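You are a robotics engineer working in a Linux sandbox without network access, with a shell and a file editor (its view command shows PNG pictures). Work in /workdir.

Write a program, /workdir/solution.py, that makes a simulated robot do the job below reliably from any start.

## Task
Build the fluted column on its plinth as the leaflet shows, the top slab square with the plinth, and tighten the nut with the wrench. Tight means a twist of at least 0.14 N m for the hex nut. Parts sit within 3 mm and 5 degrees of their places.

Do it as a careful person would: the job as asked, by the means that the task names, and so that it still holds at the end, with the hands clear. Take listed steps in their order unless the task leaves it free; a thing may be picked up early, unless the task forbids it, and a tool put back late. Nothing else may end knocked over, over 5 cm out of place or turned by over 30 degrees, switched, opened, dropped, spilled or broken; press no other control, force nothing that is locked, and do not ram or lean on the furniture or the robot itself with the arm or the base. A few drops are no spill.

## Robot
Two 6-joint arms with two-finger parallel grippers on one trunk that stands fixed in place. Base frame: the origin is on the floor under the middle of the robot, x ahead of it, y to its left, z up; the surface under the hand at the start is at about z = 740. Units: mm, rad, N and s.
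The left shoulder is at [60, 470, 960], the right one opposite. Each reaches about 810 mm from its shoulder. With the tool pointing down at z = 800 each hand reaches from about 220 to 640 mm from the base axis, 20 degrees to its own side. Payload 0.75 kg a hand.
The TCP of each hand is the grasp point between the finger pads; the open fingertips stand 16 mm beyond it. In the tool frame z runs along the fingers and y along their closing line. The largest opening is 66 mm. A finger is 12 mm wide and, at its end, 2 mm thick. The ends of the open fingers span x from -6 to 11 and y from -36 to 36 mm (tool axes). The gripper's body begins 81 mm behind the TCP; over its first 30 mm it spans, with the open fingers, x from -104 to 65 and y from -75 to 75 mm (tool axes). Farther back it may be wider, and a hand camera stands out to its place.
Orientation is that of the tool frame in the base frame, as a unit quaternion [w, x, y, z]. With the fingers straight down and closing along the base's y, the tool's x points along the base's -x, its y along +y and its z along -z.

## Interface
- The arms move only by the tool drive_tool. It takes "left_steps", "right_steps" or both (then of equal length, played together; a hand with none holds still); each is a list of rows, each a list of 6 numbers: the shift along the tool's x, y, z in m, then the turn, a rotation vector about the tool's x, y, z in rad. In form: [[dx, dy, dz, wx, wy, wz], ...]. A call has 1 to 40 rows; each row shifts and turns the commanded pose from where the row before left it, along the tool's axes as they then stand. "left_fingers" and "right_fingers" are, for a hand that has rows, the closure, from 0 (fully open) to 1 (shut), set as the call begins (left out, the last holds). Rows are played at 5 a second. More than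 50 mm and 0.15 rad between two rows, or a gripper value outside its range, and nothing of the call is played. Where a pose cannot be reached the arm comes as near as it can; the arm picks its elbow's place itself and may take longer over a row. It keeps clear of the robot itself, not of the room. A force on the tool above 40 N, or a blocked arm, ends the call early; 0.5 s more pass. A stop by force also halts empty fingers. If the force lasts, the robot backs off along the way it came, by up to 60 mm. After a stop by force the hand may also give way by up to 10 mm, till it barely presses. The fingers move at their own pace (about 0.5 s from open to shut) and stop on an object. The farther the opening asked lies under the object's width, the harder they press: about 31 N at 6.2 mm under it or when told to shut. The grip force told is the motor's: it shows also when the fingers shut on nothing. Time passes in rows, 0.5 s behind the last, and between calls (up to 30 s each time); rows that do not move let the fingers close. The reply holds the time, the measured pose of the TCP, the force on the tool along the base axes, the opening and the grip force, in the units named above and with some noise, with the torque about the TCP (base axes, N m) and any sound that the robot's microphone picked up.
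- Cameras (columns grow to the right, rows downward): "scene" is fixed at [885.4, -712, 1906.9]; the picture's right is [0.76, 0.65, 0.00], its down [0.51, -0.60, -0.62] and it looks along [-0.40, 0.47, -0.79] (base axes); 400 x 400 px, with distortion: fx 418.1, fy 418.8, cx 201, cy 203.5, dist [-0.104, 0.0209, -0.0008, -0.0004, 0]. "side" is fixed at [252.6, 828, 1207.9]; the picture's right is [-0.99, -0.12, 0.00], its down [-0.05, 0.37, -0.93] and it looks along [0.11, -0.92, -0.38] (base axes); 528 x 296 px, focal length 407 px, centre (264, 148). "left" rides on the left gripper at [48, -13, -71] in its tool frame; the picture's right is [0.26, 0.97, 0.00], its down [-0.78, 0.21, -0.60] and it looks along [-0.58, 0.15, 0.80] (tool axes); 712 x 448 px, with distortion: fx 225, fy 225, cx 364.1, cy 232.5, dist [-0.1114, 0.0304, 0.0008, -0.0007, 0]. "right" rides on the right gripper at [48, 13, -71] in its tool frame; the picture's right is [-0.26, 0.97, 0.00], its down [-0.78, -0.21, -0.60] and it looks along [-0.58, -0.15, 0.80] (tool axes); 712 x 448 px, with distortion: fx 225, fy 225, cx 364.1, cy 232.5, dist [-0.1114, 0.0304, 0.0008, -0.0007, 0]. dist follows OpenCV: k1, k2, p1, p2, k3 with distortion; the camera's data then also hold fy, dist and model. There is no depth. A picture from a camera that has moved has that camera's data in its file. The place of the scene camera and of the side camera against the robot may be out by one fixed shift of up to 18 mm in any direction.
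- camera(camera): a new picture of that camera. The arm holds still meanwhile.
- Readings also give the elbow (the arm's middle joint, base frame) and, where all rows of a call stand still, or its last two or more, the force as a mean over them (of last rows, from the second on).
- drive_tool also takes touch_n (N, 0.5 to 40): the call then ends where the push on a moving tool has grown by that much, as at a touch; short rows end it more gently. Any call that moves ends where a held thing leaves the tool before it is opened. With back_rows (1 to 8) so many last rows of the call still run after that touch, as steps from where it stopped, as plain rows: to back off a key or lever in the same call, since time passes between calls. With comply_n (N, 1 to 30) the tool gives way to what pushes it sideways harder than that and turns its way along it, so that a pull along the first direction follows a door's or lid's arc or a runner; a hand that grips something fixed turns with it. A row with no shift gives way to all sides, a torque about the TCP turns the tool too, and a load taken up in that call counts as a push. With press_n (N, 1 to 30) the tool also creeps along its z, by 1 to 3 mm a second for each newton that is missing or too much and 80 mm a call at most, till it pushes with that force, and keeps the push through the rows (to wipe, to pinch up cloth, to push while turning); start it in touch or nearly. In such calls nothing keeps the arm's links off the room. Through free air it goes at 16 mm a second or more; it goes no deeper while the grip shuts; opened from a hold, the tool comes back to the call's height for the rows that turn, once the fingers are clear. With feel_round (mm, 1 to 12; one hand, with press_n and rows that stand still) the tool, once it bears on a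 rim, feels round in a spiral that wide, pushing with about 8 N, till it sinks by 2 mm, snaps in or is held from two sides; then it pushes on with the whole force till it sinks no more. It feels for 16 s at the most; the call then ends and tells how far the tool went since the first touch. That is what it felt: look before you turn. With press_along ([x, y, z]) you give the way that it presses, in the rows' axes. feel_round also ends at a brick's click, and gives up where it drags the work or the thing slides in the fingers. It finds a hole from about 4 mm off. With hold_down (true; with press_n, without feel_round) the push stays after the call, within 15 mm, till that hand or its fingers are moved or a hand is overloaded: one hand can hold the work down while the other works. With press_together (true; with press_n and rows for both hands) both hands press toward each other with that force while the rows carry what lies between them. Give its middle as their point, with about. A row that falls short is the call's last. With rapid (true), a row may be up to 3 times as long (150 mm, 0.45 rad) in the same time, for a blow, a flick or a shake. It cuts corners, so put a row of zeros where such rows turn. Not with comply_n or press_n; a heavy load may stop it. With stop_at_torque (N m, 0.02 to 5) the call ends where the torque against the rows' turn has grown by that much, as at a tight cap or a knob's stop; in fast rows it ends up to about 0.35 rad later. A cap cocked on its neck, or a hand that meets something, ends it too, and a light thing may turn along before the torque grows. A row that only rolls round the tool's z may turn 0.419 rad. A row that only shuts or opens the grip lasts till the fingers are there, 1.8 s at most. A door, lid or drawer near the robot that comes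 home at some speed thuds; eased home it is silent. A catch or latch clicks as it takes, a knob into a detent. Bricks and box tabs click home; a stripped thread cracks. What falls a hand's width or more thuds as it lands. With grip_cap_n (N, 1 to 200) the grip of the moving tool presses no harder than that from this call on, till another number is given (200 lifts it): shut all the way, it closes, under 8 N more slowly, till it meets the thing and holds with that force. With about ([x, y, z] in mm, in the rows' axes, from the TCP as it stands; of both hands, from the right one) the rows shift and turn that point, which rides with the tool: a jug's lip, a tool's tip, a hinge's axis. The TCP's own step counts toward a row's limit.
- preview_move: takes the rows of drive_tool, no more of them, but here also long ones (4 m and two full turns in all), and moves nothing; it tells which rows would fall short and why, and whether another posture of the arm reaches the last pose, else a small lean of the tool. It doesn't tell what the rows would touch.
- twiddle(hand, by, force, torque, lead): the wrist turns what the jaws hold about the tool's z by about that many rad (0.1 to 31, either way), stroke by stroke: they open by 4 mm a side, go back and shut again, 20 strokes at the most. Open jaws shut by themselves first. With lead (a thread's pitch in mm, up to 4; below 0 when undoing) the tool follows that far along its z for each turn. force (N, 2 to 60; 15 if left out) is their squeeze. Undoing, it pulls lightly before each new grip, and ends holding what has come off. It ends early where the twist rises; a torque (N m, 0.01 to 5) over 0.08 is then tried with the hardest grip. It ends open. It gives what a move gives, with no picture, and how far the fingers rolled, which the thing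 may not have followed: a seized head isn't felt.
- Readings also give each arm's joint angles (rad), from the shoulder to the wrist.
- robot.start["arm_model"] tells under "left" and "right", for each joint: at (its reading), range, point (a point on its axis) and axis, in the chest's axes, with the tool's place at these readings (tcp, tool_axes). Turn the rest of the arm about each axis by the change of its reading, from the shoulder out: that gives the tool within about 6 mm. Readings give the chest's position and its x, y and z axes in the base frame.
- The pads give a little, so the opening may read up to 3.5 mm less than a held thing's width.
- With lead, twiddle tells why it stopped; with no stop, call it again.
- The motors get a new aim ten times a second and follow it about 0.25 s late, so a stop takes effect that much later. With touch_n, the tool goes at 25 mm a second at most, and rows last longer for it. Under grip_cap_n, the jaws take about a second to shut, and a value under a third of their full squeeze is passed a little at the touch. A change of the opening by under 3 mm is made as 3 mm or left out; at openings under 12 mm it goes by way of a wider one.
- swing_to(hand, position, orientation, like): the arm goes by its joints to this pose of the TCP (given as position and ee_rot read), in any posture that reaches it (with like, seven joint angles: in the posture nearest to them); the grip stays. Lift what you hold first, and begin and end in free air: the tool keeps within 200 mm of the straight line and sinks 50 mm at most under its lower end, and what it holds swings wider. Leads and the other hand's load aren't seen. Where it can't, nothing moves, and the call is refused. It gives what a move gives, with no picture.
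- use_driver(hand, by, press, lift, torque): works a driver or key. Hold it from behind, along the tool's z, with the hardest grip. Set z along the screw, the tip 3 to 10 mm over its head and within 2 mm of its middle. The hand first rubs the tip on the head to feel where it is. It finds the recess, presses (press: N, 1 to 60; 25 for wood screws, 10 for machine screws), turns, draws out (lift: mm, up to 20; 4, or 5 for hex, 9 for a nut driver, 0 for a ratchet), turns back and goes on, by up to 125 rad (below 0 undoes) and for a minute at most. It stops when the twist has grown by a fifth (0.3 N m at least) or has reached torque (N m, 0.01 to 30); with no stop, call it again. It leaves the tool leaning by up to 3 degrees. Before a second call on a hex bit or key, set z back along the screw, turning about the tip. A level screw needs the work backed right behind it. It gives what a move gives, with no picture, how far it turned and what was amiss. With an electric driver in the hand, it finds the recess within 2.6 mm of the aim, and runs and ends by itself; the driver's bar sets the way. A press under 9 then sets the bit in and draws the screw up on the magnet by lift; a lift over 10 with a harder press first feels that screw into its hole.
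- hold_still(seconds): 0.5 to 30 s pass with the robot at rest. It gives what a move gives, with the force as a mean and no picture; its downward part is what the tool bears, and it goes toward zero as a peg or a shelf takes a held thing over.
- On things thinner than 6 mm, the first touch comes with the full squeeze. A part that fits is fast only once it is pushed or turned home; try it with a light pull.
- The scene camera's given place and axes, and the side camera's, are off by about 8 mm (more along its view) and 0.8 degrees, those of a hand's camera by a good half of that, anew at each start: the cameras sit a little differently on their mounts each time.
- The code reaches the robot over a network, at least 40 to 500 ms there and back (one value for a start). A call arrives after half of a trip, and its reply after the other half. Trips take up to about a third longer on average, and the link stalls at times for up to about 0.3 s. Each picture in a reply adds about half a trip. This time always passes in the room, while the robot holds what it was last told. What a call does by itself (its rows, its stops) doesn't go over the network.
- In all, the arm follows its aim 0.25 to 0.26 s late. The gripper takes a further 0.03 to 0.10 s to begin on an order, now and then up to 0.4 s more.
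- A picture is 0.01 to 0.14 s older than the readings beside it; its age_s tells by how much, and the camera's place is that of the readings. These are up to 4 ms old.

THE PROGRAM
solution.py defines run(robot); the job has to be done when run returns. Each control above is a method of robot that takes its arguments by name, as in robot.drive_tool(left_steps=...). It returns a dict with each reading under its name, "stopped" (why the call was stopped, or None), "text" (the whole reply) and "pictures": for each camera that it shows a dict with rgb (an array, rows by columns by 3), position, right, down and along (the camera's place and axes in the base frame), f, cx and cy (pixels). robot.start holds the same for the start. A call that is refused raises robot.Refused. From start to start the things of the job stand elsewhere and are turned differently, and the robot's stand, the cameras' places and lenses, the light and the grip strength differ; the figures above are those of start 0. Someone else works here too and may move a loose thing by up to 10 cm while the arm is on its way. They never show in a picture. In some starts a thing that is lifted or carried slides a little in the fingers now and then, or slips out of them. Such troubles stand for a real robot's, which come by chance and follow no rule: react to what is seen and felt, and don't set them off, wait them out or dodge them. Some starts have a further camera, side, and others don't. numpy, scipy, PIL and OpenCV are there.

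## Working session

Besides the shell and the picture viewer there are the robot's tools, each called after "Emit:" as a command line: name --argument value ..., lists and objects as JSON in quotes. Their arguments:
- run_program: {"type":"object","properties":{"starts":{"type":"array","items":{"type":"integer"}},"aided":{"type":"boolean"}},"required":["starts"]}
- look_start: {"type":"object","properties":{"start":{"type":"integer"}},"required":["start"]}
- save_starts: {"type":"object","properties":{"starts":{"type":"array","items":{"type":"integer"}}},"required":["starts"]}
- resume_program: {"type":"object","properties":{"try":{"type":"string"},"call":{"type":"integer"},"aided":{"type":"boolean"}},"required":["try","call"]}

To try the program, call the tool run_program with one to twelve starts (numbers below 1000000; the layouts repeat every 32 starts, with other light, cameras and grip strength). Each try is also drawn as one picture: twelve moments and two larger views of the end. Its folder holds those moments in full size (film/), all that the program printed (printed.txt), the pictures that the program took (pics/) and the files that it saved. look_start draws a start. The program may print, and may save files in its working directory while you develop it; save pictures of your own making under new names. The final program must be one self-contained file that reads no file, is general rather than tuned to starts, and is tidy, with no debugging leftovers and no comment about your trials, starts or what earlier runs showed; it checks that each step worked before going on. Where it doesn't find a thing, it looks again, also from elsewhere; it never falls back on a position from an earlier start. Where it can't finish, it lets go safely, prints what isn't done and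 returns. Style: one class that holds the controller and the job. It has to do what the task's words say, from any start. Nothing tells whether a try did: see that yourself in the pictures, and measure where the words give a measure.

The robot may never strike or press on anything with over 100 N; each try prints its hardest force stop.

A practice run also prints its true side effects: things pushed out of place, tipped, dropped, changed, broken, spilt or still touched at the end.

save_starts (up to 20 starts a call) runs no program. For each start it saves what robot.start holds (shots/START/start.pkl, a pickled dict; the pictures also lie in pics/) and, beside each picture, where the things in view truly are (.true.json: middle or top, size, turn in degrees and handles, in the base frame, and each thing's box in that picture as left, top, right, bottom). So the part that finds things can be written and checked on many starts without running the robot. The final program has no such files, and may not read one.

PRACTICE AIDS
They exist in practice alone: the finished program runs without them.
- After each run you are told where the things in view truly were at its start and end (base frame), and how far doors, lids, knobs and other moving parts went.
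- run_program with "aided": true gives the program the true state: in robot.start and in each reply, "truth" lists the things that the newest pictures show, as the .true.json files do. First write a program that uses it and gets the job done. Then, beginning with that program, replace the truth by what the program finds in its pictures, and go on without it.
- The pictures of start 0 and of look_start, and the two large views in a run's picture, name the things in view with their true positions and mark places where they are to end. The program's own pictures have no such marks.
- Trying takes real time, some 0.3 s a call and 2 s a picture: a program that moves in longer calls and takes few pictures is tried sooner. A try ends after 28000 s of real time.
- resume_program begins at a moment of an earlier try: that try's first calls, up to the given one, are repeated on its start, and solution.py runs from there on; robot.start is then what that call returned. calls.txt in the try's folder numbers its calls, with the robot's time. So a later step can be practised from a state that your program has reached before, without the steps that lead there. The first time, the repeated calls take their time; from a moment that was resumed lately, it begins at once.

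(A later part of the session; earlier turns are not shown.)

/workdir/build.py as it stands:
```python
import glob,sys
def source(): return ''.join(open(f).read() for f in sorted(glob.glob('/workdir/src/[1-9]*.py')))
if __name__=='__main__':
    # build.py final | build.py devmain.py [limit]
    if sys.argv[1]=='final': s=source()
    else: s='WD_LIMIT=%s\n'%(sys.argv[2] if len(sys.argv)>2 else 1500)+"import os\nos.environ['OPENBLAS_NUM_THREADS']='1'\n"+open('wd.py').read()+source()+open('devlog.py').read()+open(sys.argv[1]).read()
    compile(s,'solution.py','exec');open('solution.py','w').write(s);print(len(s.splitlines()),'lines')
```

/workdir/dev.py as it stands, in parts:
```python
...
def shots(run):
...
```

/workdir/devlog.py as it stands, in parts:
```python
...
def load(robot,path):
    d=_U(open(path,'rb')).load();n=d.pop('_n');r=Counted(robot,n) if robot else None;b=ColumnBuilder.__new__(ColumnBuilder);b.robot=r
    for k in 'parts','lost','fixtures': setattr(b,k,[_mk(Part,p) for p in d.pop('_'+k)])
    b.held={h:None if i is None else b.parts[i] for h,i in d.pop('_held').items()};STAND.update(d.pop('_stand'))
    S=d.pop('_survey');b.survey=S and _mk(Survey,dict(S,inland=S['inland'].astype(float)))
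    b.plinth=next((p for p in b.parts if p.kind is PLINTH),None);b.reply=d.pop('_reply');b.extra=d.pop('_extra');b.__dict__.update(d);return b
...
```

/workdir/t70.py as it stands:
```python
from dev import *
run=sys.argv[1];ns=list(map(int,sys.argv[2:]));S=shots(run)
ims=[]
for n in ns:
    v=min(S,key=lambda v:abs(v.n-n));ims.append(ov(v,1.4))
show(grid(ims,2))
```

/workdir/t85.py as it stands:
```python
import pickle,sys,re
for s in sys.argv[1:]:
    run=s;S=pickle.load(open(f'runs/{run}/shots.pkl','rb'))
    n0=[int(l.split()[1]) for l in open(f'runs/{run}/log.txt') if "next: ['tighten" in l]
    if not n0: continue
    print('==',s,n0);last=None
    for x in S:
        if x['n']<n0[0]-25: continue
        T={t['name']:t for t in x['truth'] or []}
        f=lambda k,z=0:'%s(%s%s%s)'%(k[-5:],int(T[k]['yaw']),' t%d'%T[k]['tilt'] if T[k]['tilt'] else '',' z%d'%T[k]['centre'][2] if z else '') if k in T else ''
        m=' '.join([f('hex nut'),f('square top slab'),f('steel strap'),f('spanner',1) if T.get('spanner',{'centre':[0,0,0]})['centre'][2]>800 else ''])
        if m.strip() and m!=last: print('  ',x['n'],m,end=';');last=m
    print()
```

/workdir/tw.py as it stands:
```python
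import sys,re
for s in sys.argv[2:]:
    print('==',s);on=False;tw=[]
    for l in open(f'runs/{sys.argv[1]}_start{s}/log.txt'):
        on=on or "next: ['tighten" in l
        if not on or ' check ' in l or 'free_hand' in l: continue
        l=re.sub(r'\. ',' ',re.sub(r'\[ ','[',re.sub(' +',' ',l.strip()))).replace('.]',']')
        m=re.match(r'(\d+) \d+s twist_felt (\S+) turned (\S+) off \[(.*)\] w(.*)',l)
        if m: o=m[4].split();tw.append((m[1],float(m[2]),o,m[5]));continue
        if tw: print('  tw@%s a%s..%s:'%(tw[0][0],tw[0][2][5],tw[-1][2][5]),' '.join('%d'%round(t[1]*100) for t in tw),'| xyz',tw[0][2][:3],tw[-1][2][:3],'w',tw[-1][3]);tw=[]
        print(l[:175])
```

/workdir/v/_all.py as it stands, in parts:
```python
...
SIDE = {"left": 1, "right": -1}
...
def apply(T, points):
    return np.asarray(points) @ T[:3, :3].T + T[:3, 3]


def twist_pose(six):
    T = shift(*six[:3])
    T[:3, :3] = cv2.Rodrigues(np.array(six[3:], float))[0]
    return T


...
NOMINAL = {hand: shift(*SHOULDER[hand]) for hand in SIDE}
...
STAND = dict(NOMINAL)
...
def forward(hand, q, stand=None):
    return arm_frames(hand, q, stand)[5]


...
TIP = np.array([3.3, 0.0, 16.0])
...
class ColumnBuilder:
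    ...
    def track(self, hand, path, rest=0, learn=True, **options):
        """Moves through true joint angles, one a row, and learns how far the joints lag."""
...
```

```bash
cd /workdir && python3 t85.py 016_start137 016_start149 2>&1 | cut -c1-900 | tail -30; python3 tw.py 016 137 | cut -c1-400 | tail -30
```

```text
== 016_start137 [888, 1021]
   867 x nut(114)  slab(93) strap(-88) ;   873 x nut(26)  slab(93) strap(-87) ;   880 x nut(-15)  slab(93) strap(-88) ;   887 x nut(-19)  slab(93) strap(-88) ;   902 x nut(-19)  slab(93) strap(-88) anner(-1 t1 z943);   930 x nut(-116)  slab(90) strap(-91) anner(-39 t4 z947);   955 x nut(-116)  slab(90) strap(-91) anner(-40 t10 z945);   974 x nut(-118)  slab(88) strap(-93) anner(-37 t9 z942);   993 x nut(-119)  slab(87) strap(-94) anner(-38 t13 z944);   1013 x nut(-119)  slab(87) strap(-94) anner(-40 t9 z946);   1026 x nut(-119)  slab(87) strap(-94) ;   1112 x nut(-119)  slab(87) strap(-94) anner(18 t3 z949);   1139 x nut(173 t1)  slab(84 t1) strap(-98 t1) anner(-55 t5 z938);   1143 x nut(174 t4)  slab(84 t4) strap(-97 t4) anner(-55 t5 z943);   1158 x nut(139 t15)  slab(51 t15) strap(-131 t15) ;
== 016_start149 [611]
   586 x nut(-58)  slab(-89) strap(91) ;   592 x nut(-147)  slab(-89) strap(91) ;   598 x nut(123)  slab(-89) strap(91) ;   604 x nut(69)  slab(-89) strap(91) ;   610 x nut(60)  slab(-89) strap(91) ;   626 x nut(60)  slab(-89) strap(91) anner(19 t3 z944);   652 x nut(-15)  slab(-91) strap(89) ;
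  tw@978 a-28.5..-89: 2 7 7 2 0 -6 -12 -12 -1 0 -2 -5 -6 | xyz ['-0.5', '2.2', '0.3'] ['0.3', '-0.9', '-0.3'] w 12.4
993 1830s gauge score 0.62 n226 doubt [0.3 0.2 0.6] moved [0.3 -2 6.2 6.3 -7.2 -1.1] local [0.4 0.9 0.4]
994 1832s guide z198.5 calls 1 off [-0.3 -0.1 0.4 -0 -0.1 -0.3] F[-9 11 -4]
996 1836s guide z198.5 calls 2 off [-0 -1 0.3 -0.3 0 -0.2] F[-11 12 -5]
  tw@997 a-27.7..-92.6: -3 -4 1 -4 -3 -3 -4 -4 -2 2 0 -2 -1 -3 | xyz ['-0', '0.9', '0.6'] ['0.5', '0.8', '0.4'] w 12.4
1013 1870s gauge score 0.59 n237 doubt [0.4 0.2 0.6] moved [-1 0.5 8.5 -4.7 -5.9 -0.2] local [0.6 0.7 0.4]
1021 1880s guide z198.5 calls 8 off [-4.1 1.4 -8.4 0.6 1.4 -0.2] F[-5 6 -2]
Looking again, because the left arm cannot reach that far.
---- 1021 1880s cpu 98 next: ['tighten the nut'] (in doubt)
1026 1889s gauge score 0.62 n248 doubt [0.4 0.2 0.7] moved [0.7 -0.9 1.2 -0.7 -2.2 -0.5] local [3.3 1.1 -0.9]
1027 1892s guide z23.1 calls 1 off [-0.2 -0.5 -0.6 -0 0 -0.2] F[-4 9 1]
1028 1893s guide z17.1 calls 1 off [2.2 0.2 0.1 0.2 -0.3 -0.1] F[-3 7 4]
1031 1898s let_go off [0.9 -2 0.6 0.7 0.7 0 ] TRUE [-179 50 19] r185.9 az164 yaw -91.0 tilt 2
still_there nut score 0.61 n265 likeness 0.22
1099 2009s take_stock 20 views fitted 15 missing [] | spanne[282, 91, 758]
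1108 2025s take spanner left w12.5 lean -10 cost 4.4 width 12.2 at [284 15 755]
1112 2033s gauge score 0.59 n224 doubt [0.1 0.2 0.3] moved [0.4 0.2 5.2 0 -0.8 0.4] local [0.8 -0.9 0.5]
1120 2043s guide z198.5 calls 8 off [-0.9 -0.4 1.7 -0.2 -0.4 -0.8] F[-1 2 -1]
1122 2047s guide z198.5 calls 2 off [1 -0.1 0.7 -0.2 0.3 0.2] F[4 -9 -1]
  tw@1123 a28.6..-45: -2 -1 -1 5 -4 1 7 9 0 -1 2 4 2 -1 33 47 | xyz ['0.8', '0.4', '1.9'] ['-5.8', '-6.6', '-0.7'] w 13.3
OVER from here
OVER turned 135 slab T[2 -1 186] y84.0 t1 strap T[2 -2 195] y-98.0 t1 nut T[2 -1 201] y173.0 t1 plinth T[1 -1 105] y-91.0 t1
  tw@1140 a-50.1..-60.1: 54 63 72 | xyz ['-9.2', '-11.2', '0.4'] ['-13.8', '-18.2', '6.3'] w 17.7
OVER turned 150 slab T[14 -1 190] y84.0 t4 strap T[15 -2 199] y-97.0 t4 nut T[15 -1 205] y174.0 t4 plinth T[8 -1 109] y-90.0 t5
  tw@1144 a-64.5..-68.5: 88 98 | xyz ['-12.7', '-18.8', '11'] ['-6', '-14.9', '15.7'] w 20.9
!! call 1149 drive_tool stopped in row 19 (left hand): the held thing left the tool; the commanded pose is now the measured one []
Looking again, because the left arm was stopped: stopped in row 19 (left hand): the held thing left the tool; the commanded pose is now the measured one.
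---- 1149 2099s cpu 104 next: ['put the spanner back'] (in doubt)
OUT OF TIME
END calls 1213 t 2202 cpu 104 rss 343 left ['put the spanner back']
```

```bash
cd /workdir && sed -n '160,176p;186,252p' runs/016_start132/log.txt | sed -E 's/ +/ /g' | cut -c1-150 | grep -v still_there
```

```text
 606 1160s guide z212.5 calls 11 off [-0.6 2.7 1. 0.1 -0.6 -0. ] F[16. 7. -1.]
 607 1163s guide z204.5 calls 1 off [ 1. -0.4 6.3 0.5 0.1 0.4] F[14. 9. 1.]
 608 1163s gauge score 0.55 n152 doubt [0.2 0.2 0.1] moved [ 0.2 -0. 0.1 -0.1 0.1 0.1] local [-0.7 1.4 -1.8]
 609 1166s guide z216.0 calls 1 off [ 0.4 -0.3 0.3 0. 0.2 0.1] F[-10. -5. -2.]
 610 1166s gauge score 0.56 n151 doubt [0.2 0.2 0.1] moved [-0.1 -0. -0. -0. 0.1 -0. ] local [-1. 0.8 -2.4]
 621 1181s guide z212.5 calls 11 off [ 0. 0. 1.8 0.7 0. -0.4] F[-12. -6. -2.]
 622 1184s guide z204.5 calls 1 off [-0.1 2.8 5.9 1. 0.4 -0. ] F[-4. -3. 1.]
 623 1184s gauge score 0.57 n153 doubt [0.2 0.2 0.1] moved [ 0.2 0.1 -0. 0. 0.3 -0.2] local [-0.9 1.3 -2.1]
 624 1186s guide z216.0 calls 1 off [-0.3 2.1 1.6 0.3 0.2 -0.2] F[-6. -4. -1.]
 625 1186s gauge score 0.54 n152 doubt [0.2 0.2 0.1] moved [-0.1 -0.1 0. -0. 0.1 0.1] local [-0.8 0.7 -2.3]
 631 1195s guide z212.5 calls 6 off [0.2 0.1 0.7 0. 0.8 0.5] F[12. 6. -1.]
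 632 1197s guide z204.5 calls 1 off [ 0.1 1. 4.4 -0. 0.9 -0.1] F[ 8. 2. 10.]
 633 1197s gauge score 0.56 n167 doubt [0.2 0.2 0.2] moved [ 1.5 -0.2 1.2 -0.3 7.1 0.5] local [-0.4 0.7 -2.1]
 634 1200s guide z216.0 calls 1 off [-0.1 1.9 2.5 0.2 0.3 -0.3] F[-14. -7. -4.]
 635 1200s gauge score 0.55 n168 doubt [0.1 0.2 0.2] moved [-0. 0.2 -0.1 0.1 0.1 -0.2] local [-0.5 0.8 -2.2]
Looking again, because the strap does not go onto the rod.
---- 635 1200s cpu 62 next: ['fit the strap'] (in doubt)
 719 1366s check strap score 0.61 n257 moved [ 0.2 -0.1 -0.2 -0. -0. -0. ]
 724 1375s take strap right w28.0 lean -50 cost 4.0 width 27.5 at [ 452. -513. 738.]
 728 1382s gauge score 0.65 n154 doubt [0.2 0.2 0.1] moved [ 0.4 0.7 0.1 0.4 -0.3 -0.3] local [-1.1 1.5 -2. ]
 739 1398s guide z212.5 calls 11 off [-0.4 -0.1 -0.2 -0.5 -0.2 -0.3] F[-4. -1. -0.]
 740 1400s guide z204.5 calls 1 off [-0.6 0.6 -0.9 -0.3 0.2 0.5] F[-12. -5. -2.]
 741 1400s gauge score 0.63 n154 doubt [0.2 0.2 0.2] moved [-2.4 0.4 1.3 -0.4 1.1 0.6] local [-1.4 1.1 -2. ]
 742 1403s guide z194.8 calls 1 off [-0.8 0.4 -0.1 0.1 -0.5 0. ] F[ 7. -0. 8.]
 745 1408s let_go off [ 1.6 0.9 0.2 -0.1 -0.4 0.5] TRUE [ -1. 2. 195.] r2.2 az117 yaw -89.0 tilt 0
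---- 745 1408s cpu 68 next: ['fit the nut']
 754 1426s inspect_nut score 0.62 n167 tilt 0 z 4.3 TRUE c[-1.22 -0.3 0.62] yaw -94.0 tilt 0
 758 1437s check nut score 0.66 n39 moved [ 1.8 0.4 -0. -0. 0. 3.5]
 760 1440s check nut score 0.64 n74 moved [ 0.1 0.1 0.2 -0. 0. 1.2]
 763 1446s take nut right w13.0 lean -30 cost 6.8 width 11.9 at [419. -98. 743.]
 770 1462s gauge score 0.71 n121 doubt [0.2 0.2 0.1] moved [ 0.9 -0.2 0.9 -0.8 1.3 2. ] local [-1.3 0.8 -0.9]
 773 1467s guide z212.5 calls 3 off [ 0.3 -0.3 -0.3 -0.3 0.1 0.4] F[14. 10. 2.]
 774 1469s guide z205.3 calls 1 off [ 0.3 -0.6 0.5 -0.3 0.1 0.1] F[14. 11. 2.]
 778 1472s gauge score 0.66 n122 doubt [0.2 0.2 0.1] moved [ 0.2 -0.1 -0.4 0.4 0.3 1.2] local [-1.3 0.2 -1.6]
 782 1481s let_go off [ 1.1 -1.3 -0.2 -0.3 -0.1 -2. ] TRUE [ 0. 1. 208.] r1.0 az90 yaw 162.0 tilt 0
---- 782 1481s cpu 72 next: ['run the nut down']
 782 1481s plan_strokes right lean -40 sweep 60 cost 11.0
 789 1494s spot_nut z7.12 behind -4 T[ 0. 1. 208.] y162.0 t0
 795 1507s spot_nut z4.47 behind -0 T[ 0. 1. 208.] y102.0 t0
 801 1520s spot_nut z4.37 behind -3 T[ 0. 1. 208.] y39.0 t0
 807 1530s spot_nut z4.59 behind -2 T[ 0. 1. 208.] y7.0 t0
 814 1542s spot_nut z3.94 behind -2 T[ 0. 1. 208.] y-24.0 t0
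 820 1552s spot_nut z5.92 behind -0 T[ 0. 1. 207.] y-56.0 t0
 826 1564s spot_nut z3.84 behind -0 T[ 0. 1. 207.] y-86.0 t0
 832 1574s spot_nut z6.35 behind 0 T[ 0. 1. 207.] y-116.0 t0
 839 1587s spot_nut z3.30 behind -1 T[ 0. 1. 207.] y-145.0 t0
 847 1600s spot_nut z3.22 behind -3 T[ 0. 0. 207.] y-178.0 t0
 853 1617s spot_nut z5.28 behind 4 T[ 0. 1. 207.] y120.0 t0
 861 1636s spot_nut z3.13 behind -0 T[ 0. 1. 207.] y95.0 t0
 869 1648s spot_nut z3.77 behind -1 T[ 0. 1. 207.] y63.0 t0
 876 1661s spot_nut z3.20 behind 0 T[ 0. 1. 207.] y34.0 t0
 884 1674s spot_nut z3.58 behind -1 T[ 0. 0. 206.] y2.0 t0
 892 1688s spot_nut z3.24 behind 0 T[ 0. 1. 206.] y-29.0 t0
 900 1700s spot_nut z3.10 behind -1 T[ -1. 0. 206.] y-59.0 t0
 908 1713s spot_nut z2.47 behind 1 T[ -1. 0. 206.] y-85.0 t0
 914 1724s spot_nut z2.94 behind -1 T[ -1. 0. 206.] y-119.0 t0
 922 1737s spot_nut z2.69 behind -0 T[ -1. 1. 206.] y-147.0 t0
 928 1747s spot_nut z2.65 behind -1 T[ -1. 0. 206.] y-180.0 t0
 936 1761s spot_nut z2.49 behind 2 T[ -1. 0. 206.] y153.0 t0
 942 1771s spot_nut z2.54 behind -0 T[ 0. 0. 206.] y122.0 t0
Looking again, because the nut does not run down.
---- 942 1771s cpu 77 next: ['run the nut down'] (in doubt)
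 946 1779s free_hand right
 947 1780s free_hand left
1011 1898s take_stock 20 views fitted 15 missing [] | spanne[376, -13, 760]
1011 1898s plan_strokes right lean -50 sweep 60 cost 12.7
1016 1909s spot_nut z4.33 behind 0 T[ 0. 0. 206.] y122.0 t0
1024 1926s spot_nut z4.20 behind -1 T[ -1. 0. 205.] y60.0 t0
1032 1942s spot_nut z4.04 behind -1 T[ -1. 0. 205.] y0.0 t0
1040 1959s spot_nut z3.89 behind -0 T[ -1. 0. 205.] y-60.0 t0
1048 1975s spot_nut z3.82 behind -1 T[ -1. 0. 205.] y-122.0 t0
1056 1992s spot_nut z3.47 behind 4 T[ 0. 1. 205.] y-178.0 t0
1062 2006s spot_nut z3.05 behind -1 T[ 0. 1. 204.] y122.0 t0
1070 2022s spot_nut z2.82 behind 0 T[ 0. 1. 204.] y61.0 t0
1076 2036s spot_nut z0.97 behind -0 T[ 0. 1. 204.] y1.0 t0
1084 2053s spot_nut z0.60 behind 0 T[ -1. 0. 204.] y-58.0 t0
1091 2067s spot_nut z0.51 behind 0 T[ -1. 0. 204.] y-118.0 t0
1099 2080s spot_nut z0.58 behind 0 T[ 0. 1. 203.] y-147.0 t0
1107 2095s spot_nut z0.45 behind 5 T[ -1. 0. 203.] y-173.0 t0
 !! call 1111 drive_tool stopped in row 2 (right hand): the held thing left the tool; the commanded pose is now the measured one []
Looking again, because the right arm was stopped: stopped in row 2 (right hand): the held thing left the tool; the commanded pose is now the measured 
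---- 1111 2103s cpu 84 next: ['run the nut down'] (in doubt)
1116 2112s free_hand right
```

```bash
cd /workdir && sed -n '146,215p' runs/016_start143/log.txt | sed -E 's/ +/ /g' | cut -c1-140 | grep -v still_there; cat src/55_stock.py
```

```text
 450 727s guide z216.0 calls 1 off [ 1.6 -0.6 -2.2 -0.1 -0.3 -0.1] F[-12. 11. -5.]
 451 727s gauge score 0.70 n135 doubt [0.2 0.2 0.2] moved [-0. -0. -0. -0. -0. 0.] local [-0. -1.7 -0.5]
 459 736s guide z212.5 calls 8 off [-0.1 0.5 -1.2 -0. -0.2 -0.2] F[ 2. -0. 2.]
 460 738s guide z204.5 calls 1 off [-0.1 1. 5.4 -0.2 0.2 -0.2] F[ 8. -7. -1.]
 461 738s gauge score 0.71 n137 doubt [0.2 0.2 0.2] moved [ 0. -0. 0. 0. -0. 0.] local [-0.3 -2. -1.2]
 462 739s guide z216.0 calls 1 off [-0.6 0.9 -1.5 0.2 -0. -0. ] F[-12. 12. -4.]
 463 739s gauge score 0.72 n137 doubt [0.2 0.2 0.2] moved [-0.1 0. -0.1 0. 0. -0. ] local [-0.1 -2. -0.7]
 469 745s guide z212.5 calls 6 off [ 0.2 0.4 -0.2 0.3 -0.4 0.1] F[ 11. -11. -1.]
 470 748s guide z204.5 calls 1 off [-1. 1.3 5.4 -0.3 0.7 -0.1] F[ 12. -12. 2.]
 471 748s gauge score 0.71 n137 doubt [0.2 0.2 0.2] moved [ 0.1 -0. 0. -0.1 -0. 0. ] local [-0.2 -2. -1.2]
 472 750s guide z216.0 calls 1 off [ 1.2 0.1 -0.5 -0.2 -0.1 -0.2] F[-12. 11. -5.]
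 473 750s gauge score 0.71 n136 doubt [0.2 0.2 0.2] moved [-0.1 0. -0. -0.1 0. -0. ] local [ 0.2 -1.7 -0.3]
 481 758s guide z212.5 calls 8 off [-0.6 0.1 0.6 0.3 0.2 -0.4] F[-12. 12. -6.]
 482 760s guide z204.5 calls 1 off [-1.5 -0.2 4.9 -0.2 0.6 -0.3] F[ 13. -13. 3.]
 483 760s gauge score 0.71 n136 doubt [0.2 0.2 0.2] moved [ 0. 0.1 0. 0.1 0. -0. ] local [-0.2 -2.1 -1.3]
 484 762s guide z216.0 calls 1 off [ 0.5 1.6 3. 0.1 -0.1 0.2] F[-3. 3. -6.]
 485 762s gauge score 0.74 n136 doubt [0.2 0.2 0.2] moved [-0. 0. 0. 0. 0. -0.] local [-0.3 -2.1 -1.2]
 490 767s guide z212.5 calls 5 off [-0.2 0.4 -0.8 -0.3 -0.1 0.2] F[ 3. -3. 2.]
 491 769s guide z204.5 calls 1 off [-1.5 -0.8 6.2 -0.3 0.8 -0. ] F[ 2. -2. 6.]
 492 769s gauge score 0.70 n137 doubt [0.2 0.2 0.2] moved [ 0. -0.1 -0. -0.2 -0. 0.1] local [-0.2 -2. -1. ]
 493 771s guide z216.0 calls 1 off [ 0.9 0.7 -1.2 0.1 0.1 0. ] F[-13. 11. -5.]
 494 771s gauge score 0.72 n135 doubt [0.2 0.2 0.2] moved [-0.1 0. -0.1 0.2 0. -0.1] local [-0.1 -1.9 -0.3]
Looking again, because the strap does not go onto the rod.
---- 494 771s cpu 47 next: ['fit the strap'] (in doubt)
 499 783s gauge score 0.69 n135 doubt [0.2 0.2 0.2] moved [ 0.2 0. 0. -0.2 0. -0.1] local [0.5 0.3 1.3]
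 500 785s guide z6.0 calls 1 off [ 0.2 0.4 -1.8 -0.2 -0.1 -0. ] F[-0. -0. 2.]
 501 787s guide z0.0 calls 1 off [ 1.1 -1.5 1.2 0. -0. -0. ] F[-8. -2. 9.]
 504 791s let_go off [ 0.9 -0.9 0.5 0. -0. -0. ] TRUE [-59. 498. 2.] r501.5 az97 yaw 91.0 tilt 0
 507 796s free_hand left
 508 797s free_hand right
 573 900s take_stock 20 views fitted 13 missing [] | spanne[289, 35, 759] strap[411, 481, 743] nut[345, -16, 747]
 577 910s check strap score 0.83 n112 moved [ 0.1 -0.4 -0.5 -0. 0. -0.1]
 579 912s check strap score 0.79 n236 moved [-0.2 -0.1 -0.3 -0. 0. 0.1]
 583 917s take strap left w28.0 lean -40 cost 3.9 width 27.4 at [412. 481. 739.]
 587 924s gauge score 0.69 n125 doubt [0.2 0.2 0.2] moved [-0.1 -0.7 0.2 -0.6 0. -0. ] local [ 0.3 -1.2 -0.9]
 593 930s guide z212.5 calls 6 off [ 0.3 -0.1 -1. 0.2 0.1 -0.4] F[-9. 8. -3.]
 594 932s guide z204.5 calls 1 off [ 0.7 -0.4 0.6 -0.1 -0.3 -0.3] F[ 2. -2. 3.]
 595 932s gauge score 0.67 n122 doubt [0.2 0.2 0.2] moved [ 0.2 -0.1 0.1 -0.6 -0.1 0.2] local [ 0.4 -1.2 -0.8]
 596 935s guide z194.8 calls 1 off [ 0.8 0. 0.2 -0.1 0.1 -0.2] F[ 2. -3. 2.]
 599 939s let_go off [ 1.3 -0.1 0.4 -0.2 0. -0.5] TRUE [ -1. 0. 195.] r1.0 az180 yaw 91.0 tilt 0
---- 599 939s cpu 54 next: ['fit the nut']
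 610 960s inspect_nut score 0.79 n201 tilt 0 z 6.4 TRUE c[-0.16 -0.22 -1.57] yaw -89.0 tilt 0
 610 960s set_aside [] False
 614 971s check nut score 0.81 n74 moved [ 0.4 0.5 -0.1 -0. -0. 2.7]
 616 973s check nut score 0.79 n158 moved [ 0.3 0.1 -0.2 -0. -0. -1.3]
 619 977s take nut right w15.0 lean -30 cost 12.5 width 13.7 at [340. -19. 744.]
 623 983s let_go off [-1.6 -1.6 -5.1 -0.1 -0.6 51. ] TRUE [-101. -19. 3.] r102.8 az-169 yaw -88.0 tilt 0
 623 983s tug_clear nut
 633 1010s inspect_nut score 0.73 n198 tilt 0 z 1.3 TRUE c[ 0.83 0.75 -1.44] yaw -88.0 tilt 0
 639 1027s check nut score 0.85 n65 moved [ 1.4 0.9 -0.3 -0. -0. 0.2]
 641 1029s check nut score 0.84 n135 moved [ 0.2 -0.9 -1. -0. -0. 1.2]
Looking again, because the nut is not between the fingers.
---- 647 1037s cpu 63 next: ['fit the nut'] (in doubt)
 651 1045s free_hand left
 652 1046s free_hand right
 716 1144s take_stock 20 views fitted 14 missing [] | spanne[289, 36, 759] nut[361, -44, 741]
 725 1164s inspect_nut score 0.79 n184 tilt 0 z 1.2 TRUE c[ 0.2 0.15 -1.37] yaw -92.0 tilt 0
 731 1180s check nut score 0.84 n68 moved [ 1.5 0.5 -0.2 -0. -0. 2.9]
 733 1182s check nut score 0.82 n140 moved [ 0. -0.8 -0.8 -0. -0. 1.1]
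Looking again, because the nut is not between the fingers.
---- 739 1189s cpu 72 next: ['fit the nut'] (in doubt)
 743 1198s free_hand left
 744 1199s free_hand right
 808 1296s take_stock 20 views fitted 14 missing [] | spanne[289, 36, 759] nut[363, -76, 741]
 817 1312s inspect_nut score 0.71 n219 tilt 0 z 1.3 TRUE c[ 0.7 0.69 -1.45] yaw -76.0 tilt 0
 822 1327s check nut score 0.73 n61 moved [ 0.3 -0.9 0. -0. -0. 0.2]
 824 1329s check nut score 0.74 n133 moved [-0. -0.8 -0.4 -0. 0. -0.5]

    # ------------------------------------------------------------ taking stock

    def floors(self, kind, pose):
        """The heights of the table and of whatever lies under a thing at this pose."""
        points = apply(pose, kind.balls[:, :3])
        tops = [self.table]
        for thing in self.standing([part for part in self.parts if part.kind is kind])[2:]:
            if is_level(thing.pose) and distance_to(thing, at_height(points[:, :2], thing.pose[2, 3])).min() < 0:
                tops.append(thing.pose[2, 3] + np.abs(thing.pose[2, :3]) @ thing.half)
        return np.unique(np.round(tops, 1))

    def credit(self, kind, fit):
        """A fit's score, less something for how deep the thing would lie in the table or in other things."""
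        solids = self.standing([part for part in self.parts if part.kind is kind])
        return fit.score + 0.04 * min(clearances(apply(fit.pose, kind.mesh.points), 0.0, solids, 0).min() + 1.5, 0)

    def fit_resting(self, kind, starts, views, blockers, tilt=0.0):
        """The best fit from these poses: lying level on something if the pictures allow it, else as they have it."""
        mesh, tilt, credit = kind.mesh, max(tilt, min(8 / kind.mesh.radius, 0.3)), functools.partial(self.credit, kind)
        rough = max((fit_on_level(mesh, pose, views, 4, 4, tilt, 0.35, (8, 5, 3), blockers, 7.0) for pose in starts), key=credit)
        free = fit_on_level(mesh, rough.pose, views, 2, 3, tilt, 0.2, (3, 2), blockers)
        poses = sorted((levelled(mesh, free.pose, floor) for floor in self.floors(kind, free.pose)),
                       key=lambda pose: gap(pose, free.pose)[0])
        flat = max((fit_on_level(mesh, pose, views, 2, 0.8, 0.0005, 0.2, (3, 2), blockers)
                    for pose in poses if gap(pose, free.pose)[0] < gap(poses[0], free.pose)[0] + 5), key=credit)
        best = flat if credit(flat) > credit(free) - 0.03 else free
        best.score = credit(best)
        return best

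    def find_fixed(self, kind, known):
        """The thing of this kind that stands on the table; None if there is none."""
        fits = []
        for pose in self.survey.shapes(kind, self.table, 2, known):
            views = nearest_views(self.survey.views, apply(pose, kind.mesh.middle), 12)
            fits += [fit_on_level(kind.mesh, twin, views, 6, 3 if kind is PLINTH else 1, 0.0005, 0.1, (10, 6, 3, 2), spacing=6.0)
                     for twin in twins(kind, pose)]
        best = max(fits, key=lambda fit: fit.score, default=None)
        self.note(kind, fits)
        return Part(kind, best.pose) if best and best.score > SEEN else None

    def find_workplace(self):
        """Finds the plinth, and the leaflet, rack and tool board that the arms have to keep clear of."""
        fixtures = [Part(LEAFLET, pose) for pose in self.survey.shapes(LEAFLET, self.table, 1, least=0.6)]
        plinth = self.find_fixed(PLINTH, fixtures)
        if not plinth:
            raise Trouble("the plinth is not to be seen")
        plinth.pose = plinth.fitted = min(alike(PLINTH, plinth.pose), key=lambda pose: abs(heading(pose)))
        self.table = plinth.pose[2, 3]
        for kind in RACK, BOARD:
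            fixtures += filter(None, [self.find_fixed(kind, fixtures + [plinth])])
        self.plinth, self.parts, self.fixtures = plinth, [plinth], fixtures

    def missing(self, kind):
        return (8 if kind is STAVE else 1) - sum(part.kind is kind for part in self.parts)

    def find_loose(self, hints):
        """Adds the missing things that the pictures bear out best, from these hints: a kind and poses to start from."""
        fits = []
        for kind, starts in hints:
            views = nearest_views(self.survey.views, apply(starts[0], kind.mesh.middle), 9)
            whole = self.fit_resting(kind, starts, views, [])
            tried = [self.fit_resting(kind, [pose], views, self.blockers()) for pose in twins(kind, whole.pose)]
            fit = max(tried, key=lambda fit: fit.score)
            fit.likeness = self.survey.likeness(kind, fit.pose, views)
            fit.score *= min(1.5 * fit.count / (whole.count + 1), 2.5 * fit.likeness, 1)
            fits.append((kind, fit))
            self.note(kind, tried)
        for kind, fit in sorted(fits, key=lambda pair: -pair[1].score):
            taken = clearances(apply(fit.pose, kind.balls[:, :3]), 0.0, self.standing()[2:], 1) < -2.5
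            if self.missing(kind) and fit.score > SEEN and taken.mean() < 0.25:
                self.parts.append(Part(kind, fit.pose))

    def note(self, *a):
        pass

    def find_parts(self, last_seen=()):
        """Searches the table for whatever is missing, at one height after another, and where such things last were."""
        leaflet = [thing for thing in self.fixtures if thing.kind is LEAFLET]
        upright = [(part.kind, [part.pose]) for part in last_seen if part.kind is STAVE and part.pose[2, 2] > 0.7]
        if self.missing(STAVE):
            self.find_loose(upright + [(STAVE, [pose @ rot_z(yaw) for yaw in deg([0, 45, 90, 135])])
                                       for pose in self.survey.posts(self.table, leaflet + self.parts)])
        for kinds, levels in SEARCH:
            for level in levels:
                hints = [(part.kind, [part.pose] + self.askew(part.kind) * int(self.off_axis(part.pose) < 15))
                         for part in last_seen if part.kind in kinds and level == levels[0]]
                for kind in filter(self.missing, kinds):
                    wooden = self.fixtures + [part for part in self.parts if LOOKS[part.kind.name][0] is WOOD]
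                    known = wooden if LOOKS[kind.name][0] is WOOD and not level else leaflet
                    hints += [(kind, propped(kind, pose)) for pose in self.survey.shapes(kind, self.table + level, 3 + self.missing(kind), known)]
                self.find_loose([hint for hint in hints if self.missing(hint[0])])

    def still_there(self, part):
        """Whether the pictures leave it likely that a fitted part is in its place."""
        kind = part.kind
        views = nearest_views(self.survey.views, apply(part.pose, kind.mesh.middle), 9)
        fit = fit_on_level(kind.mesh, part.pose, views, 1.5, 2.0, 0.01, 0.3 if kind is NUT else 0.02, (4, 2), self.blockers([part]))
        fit.likeness = self.survey.likeness(kind, fit.pose, views)
        self.note(kind, [fit])
        return fit.count < 60 or (fit.score > (0.27 if kind in (STAVE, NUT) else 0.47) and fit.likeness > (0.6 if kind is STAVE else 0.12))

    def check_column(self, views):
        """Finds the column again and takes from it, from the top down, the parts that are not surely there; returns them."""
        column, gone = self.column(), []
        fit = fit_on_level(joined([(part.kind.mesh, part.pose) for part in column], self.plinth.pose), self.plinth.pose,
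                           nearest_views(views, self.plinth.pose[:3, 3], 12), 1.5, 0.2, 0.0005, 0.02, (6, 3, 2), spacing=6.0)
        if fit.score < 0.25:
            raise Trouble("the plinth is not to be seen")
        change, self.parts = fit.pose @ inv(self.plinth.pose), column
        for part in column:
            part.pose, part.fitted = change @ part.pose, change @ part.fitted
        for kind in LEAFLET_ORDER[:0:-1]:
            gone += [part for part in self.parts if part.kind is kind and not self.still_there(part)]
            self.parts = [part for part in column if part not in gone]
            if any(part.kind is kind for part in self.parts):
                break
        return gone

    def take_stock(self, views):
        """Finds anew where everything is, from pictures of the whole table."""
        self.survey, last_seen = Survey(views), self.loose() + self.lost
        if self.plinth:
            last_seen += self.check_column(views)
        else:
            self.find_workplace()
        self.find_parts(last_seen)
        for kind in LEAFLET_ORDER[1:]:
            for part in self.loose(kind):
                self.note_if_seated(part)
            if self.loose(kind) or self.missing(kind):
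                break
        self.lost = [part for part in last_seen if self.missing(part.kind)]
        self.snug &= any(part.kind is NUT for part in self.column())
        self.survey.forget_pictures()

    def inspect_nut(self, nut):
        """Finds from close by how the nut lies, which the pictures from above are too coarse for."""
        views = self.look_round(apply(nut.pose, NUT.mesh.middle), 90, 3, (40, 70))
        leans = [rot_z(way) @ rot_y(deg(tilt)) @ rot_z(deg(yaw)) @ shift(*-NUT.mesh.middle)
                 for tilt, count in ((0, 1), (30, 6), (55, 10), (85, 12))
                 for way in np.arange(count) * 2 * np.pi / count for yaw in (0, 30)]
        for attempt in range(2):
            middle = shift(*apply(nut.pose, NUT.mesh.middle))
            fit = self.fit_resting(NUT, [middle @ lean for lean in leans], views, self.blockers([nut]))
            nut.pose = fit.pose
        if fit.score < SEEN:
            raise Trouble("the nut is not where it was expected")
        if nut.pose[2, 2] < 0:
            nut.pose = nut.pose @ shift(*2 * NUT.mesh.middle) @ rot_x(np.pi)
        return fit
```

```bash
cd /workdir && cat > t95.py <<'E'
from dev import *
run=sys.argv[1];a,b=map(int,sys.argv[2:4])
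T=pickle.load(open(f'runs/{run}/track.pkl','rb'));S=pickle.load(open(f'runs/{run}/shots.pkl','rb'));E=S[-1]['errors']
for h in SIDE: STAND[h]=NOMINAL[h]@twist_pose(E[h][12:])
for t in T:
    if a<=t['n']<=b:
        h=t['hand'];P=forward(h,t['q']+E[h][:6]);aim=None if t['aim'] is None else apply(forward(h,t['aim']+E[h][:6]),TIP)
        print(t['n'],h,'rows',len(t['commands']),'tip',apply(P,TIP).round(1),'aim',aim if aim is None else aim.round(1),'z',P[:3,2].round(2),'y',P[:3,1].round(2),'w',t['w'],'F',np.round(t['F']),t['opt'])
E
python3 t95.py 016_start143 637 648;python3 t95.py 016_start143 732 740; python3 t70.py 016_start143 641 733 824 623; sed -n '215,222p' runs/016_start143/log.txt | sed -E 's/ +/ /g' | cut -c1-140
```

```text
638 left rows 22 tip [348.7 -16.2 780.5] aim [350.1 -17.7 780. ] z [ 0.25 -0.43 -0.87] y [ 0.86  0.51 -0.01] w 26.6 F [-4.  7.  2.] {}
640 left rows 5 tip [353.9 -26.8 758.2] aim [356.9 -26.6 758.9] z [ 0.25 -0.43 -0.87] y [ 0.86  0.51 -0.01] w 26.6 F [-5.  8.  2.] {}
642 left rows 6 tip [361.1 -36.6 746.5] aim [362.2 -35.  742.3] z [ 0.27 -0.43 -0.86] y [ 0.85  0.53 -0.  ] w 26.6 F [-6. 12.  8.] {}
643 left rows 1 tip [361.9 -37.2 746.5] aim [361.9 -35.2 742.4] z [ 0.27 -0.43 -0.86] y [0.85 0.53 0.01] w 26.6 F [-7. 12.  8.] {}
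644 left rows 1 tip [362.1 -37.5 746.7] aim [362.1 -35.4 742.3] z [ 0.27 -0.43 -0.86] y [0.85 0.52 0.01] w 26.6 F [-5.  8.  9.] {}
645 left rows 1 tip [362.2 -37.5 746.6] aim [361.9 -35.1 742.3] z [ 0.28 -0.42 -0.86] y [0.85 0.53 0.01] w 26.3 F [-5.  7. 11.] {}
646 left rows 1 tip [362.1 -37.3 746.6] aim [361.9 -35.1 742.4] z [ 0.28 -0.42 -0.86] y [0.85 0.53 0.01] w 26.6 F [-4.  5.  8.] {}
647 left rows 0 tip [356.6 -40.5 746.5] aim None z [ 0.28 -0.42 -0.86] y [0.85 0.53 0.01] w 0.0 F [-5.  1.  8.] {'left_fingers': 1.0}
648 left rows 9 tip [346.5 -18.4 783. ] aim [348.7 -16.2 780.5] z [ 0.25 -0.43 -0.87] y [ 0.86  0.51 -0.01] w 0.0 F [ 4. -8. -4.] {}
732 left rows 5 tip [355.3 -36.3 759. ] aim [357.5 -36.1 759. ] z [ 0.22 -0.45 -0.87] y [ 0.9   0.45 -0.  ] w 25.9 F [-4.  5.  2.] {}
734 left rows 6 tip [360.5 -46.1 746.4] aim [361.8 -44.8 742.5] z [ 0.23 -0.44 -0.87] y [ 0.89  0.46 -0.  ] w 25.9 F [-7. 12.  7.] {}
735 left rows 1 tip [360.6 -46.3 746.4] aim [361.6 -45.  742.6] z [ 0.23 -0.44 -0.87] y [0.89 0.46 0.01] w 26.3 F [-6. 12. 11.] {}
736 left rows 1 tip [360.7 -46.4 746.5] aim [361.5 -45.  742.6] z [ 0.24 -0.44 -0.87] y [0.89 0.46 0.01] w 26.3 F [-6.  8.  9.] {}
737 left rows 1 tip [360.9 -46.7 746.7] aim [361.8 -44.9 742.6] z [ 0.24 -0.44 -0.87] y [0.89 0.46 0.01] w 26.3 F [-3.  4.  8.] {}
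738 left rows 1 tip [361.  -46.7 746.7] aim [361.6 -44.5 742.6] z [ 0.24 -0.44 -0.87] y [0.89 0.46 0.01] w 26.3 F [-4.  5.  8.] {}
739 left rows 0 tip [355.5 -50.2 746.5] aim None z [ 0.24 -0.44 -0.87] y [0.89 0.45 0.01] w 0.0 F [-8.  7.  8.] {'left_fingers': 1.0}
740 left rows 9 tip [346.8 -29.6 781.9] aim [348.3 -29.4 780.3] z [ 0.19 -0.47 -0.86] y [ 0.92  0.4  -0.01] w 0.0 F [ 5. -9. -3.] {}
 824 1329s check nut score 0.74 n133 moved [-0. -0.8 -0.4 -0. 0. -0.5]
 830 1337s take nut right w13.0 lean -50 cost 10.2 width 11.8 at [361. -76. 739.]
 837 1348s gauge score 0.74 n111 doubt [0.2 0.4 0.1] moved [ 0.6 -1.4 0.7 -3.2 -1.4 4.5] local [-1.4 0.7 0.8]
 840 1352s guide z212.5 calls 3 off [-0.1 0.2 -0.6 0. 0.1 0. ] F[-12. -7. -2.]
 841 1354s guide z205.3 calls 1 off [-0.4 -0.7 2.4 -0.2 0.1 0. ] F[4. 2. 3.]
 845 1356s gauge score 0.69 n106 doubt [0.2 0.4 0.1] moved [-0.2 0.2 -0.3 3.3 -0.8 -2.2] local [-1.6 1.3 0.2]
 849 1364s let_go off [-0.5 -2. -0.3 1. -0.5 -1.7] TRUE [ 0. 0. 208.] r0.0 az0 yaw -150.0 tilt 0
---- 849 1364s cpu 82 next: ['run the nut down']
```

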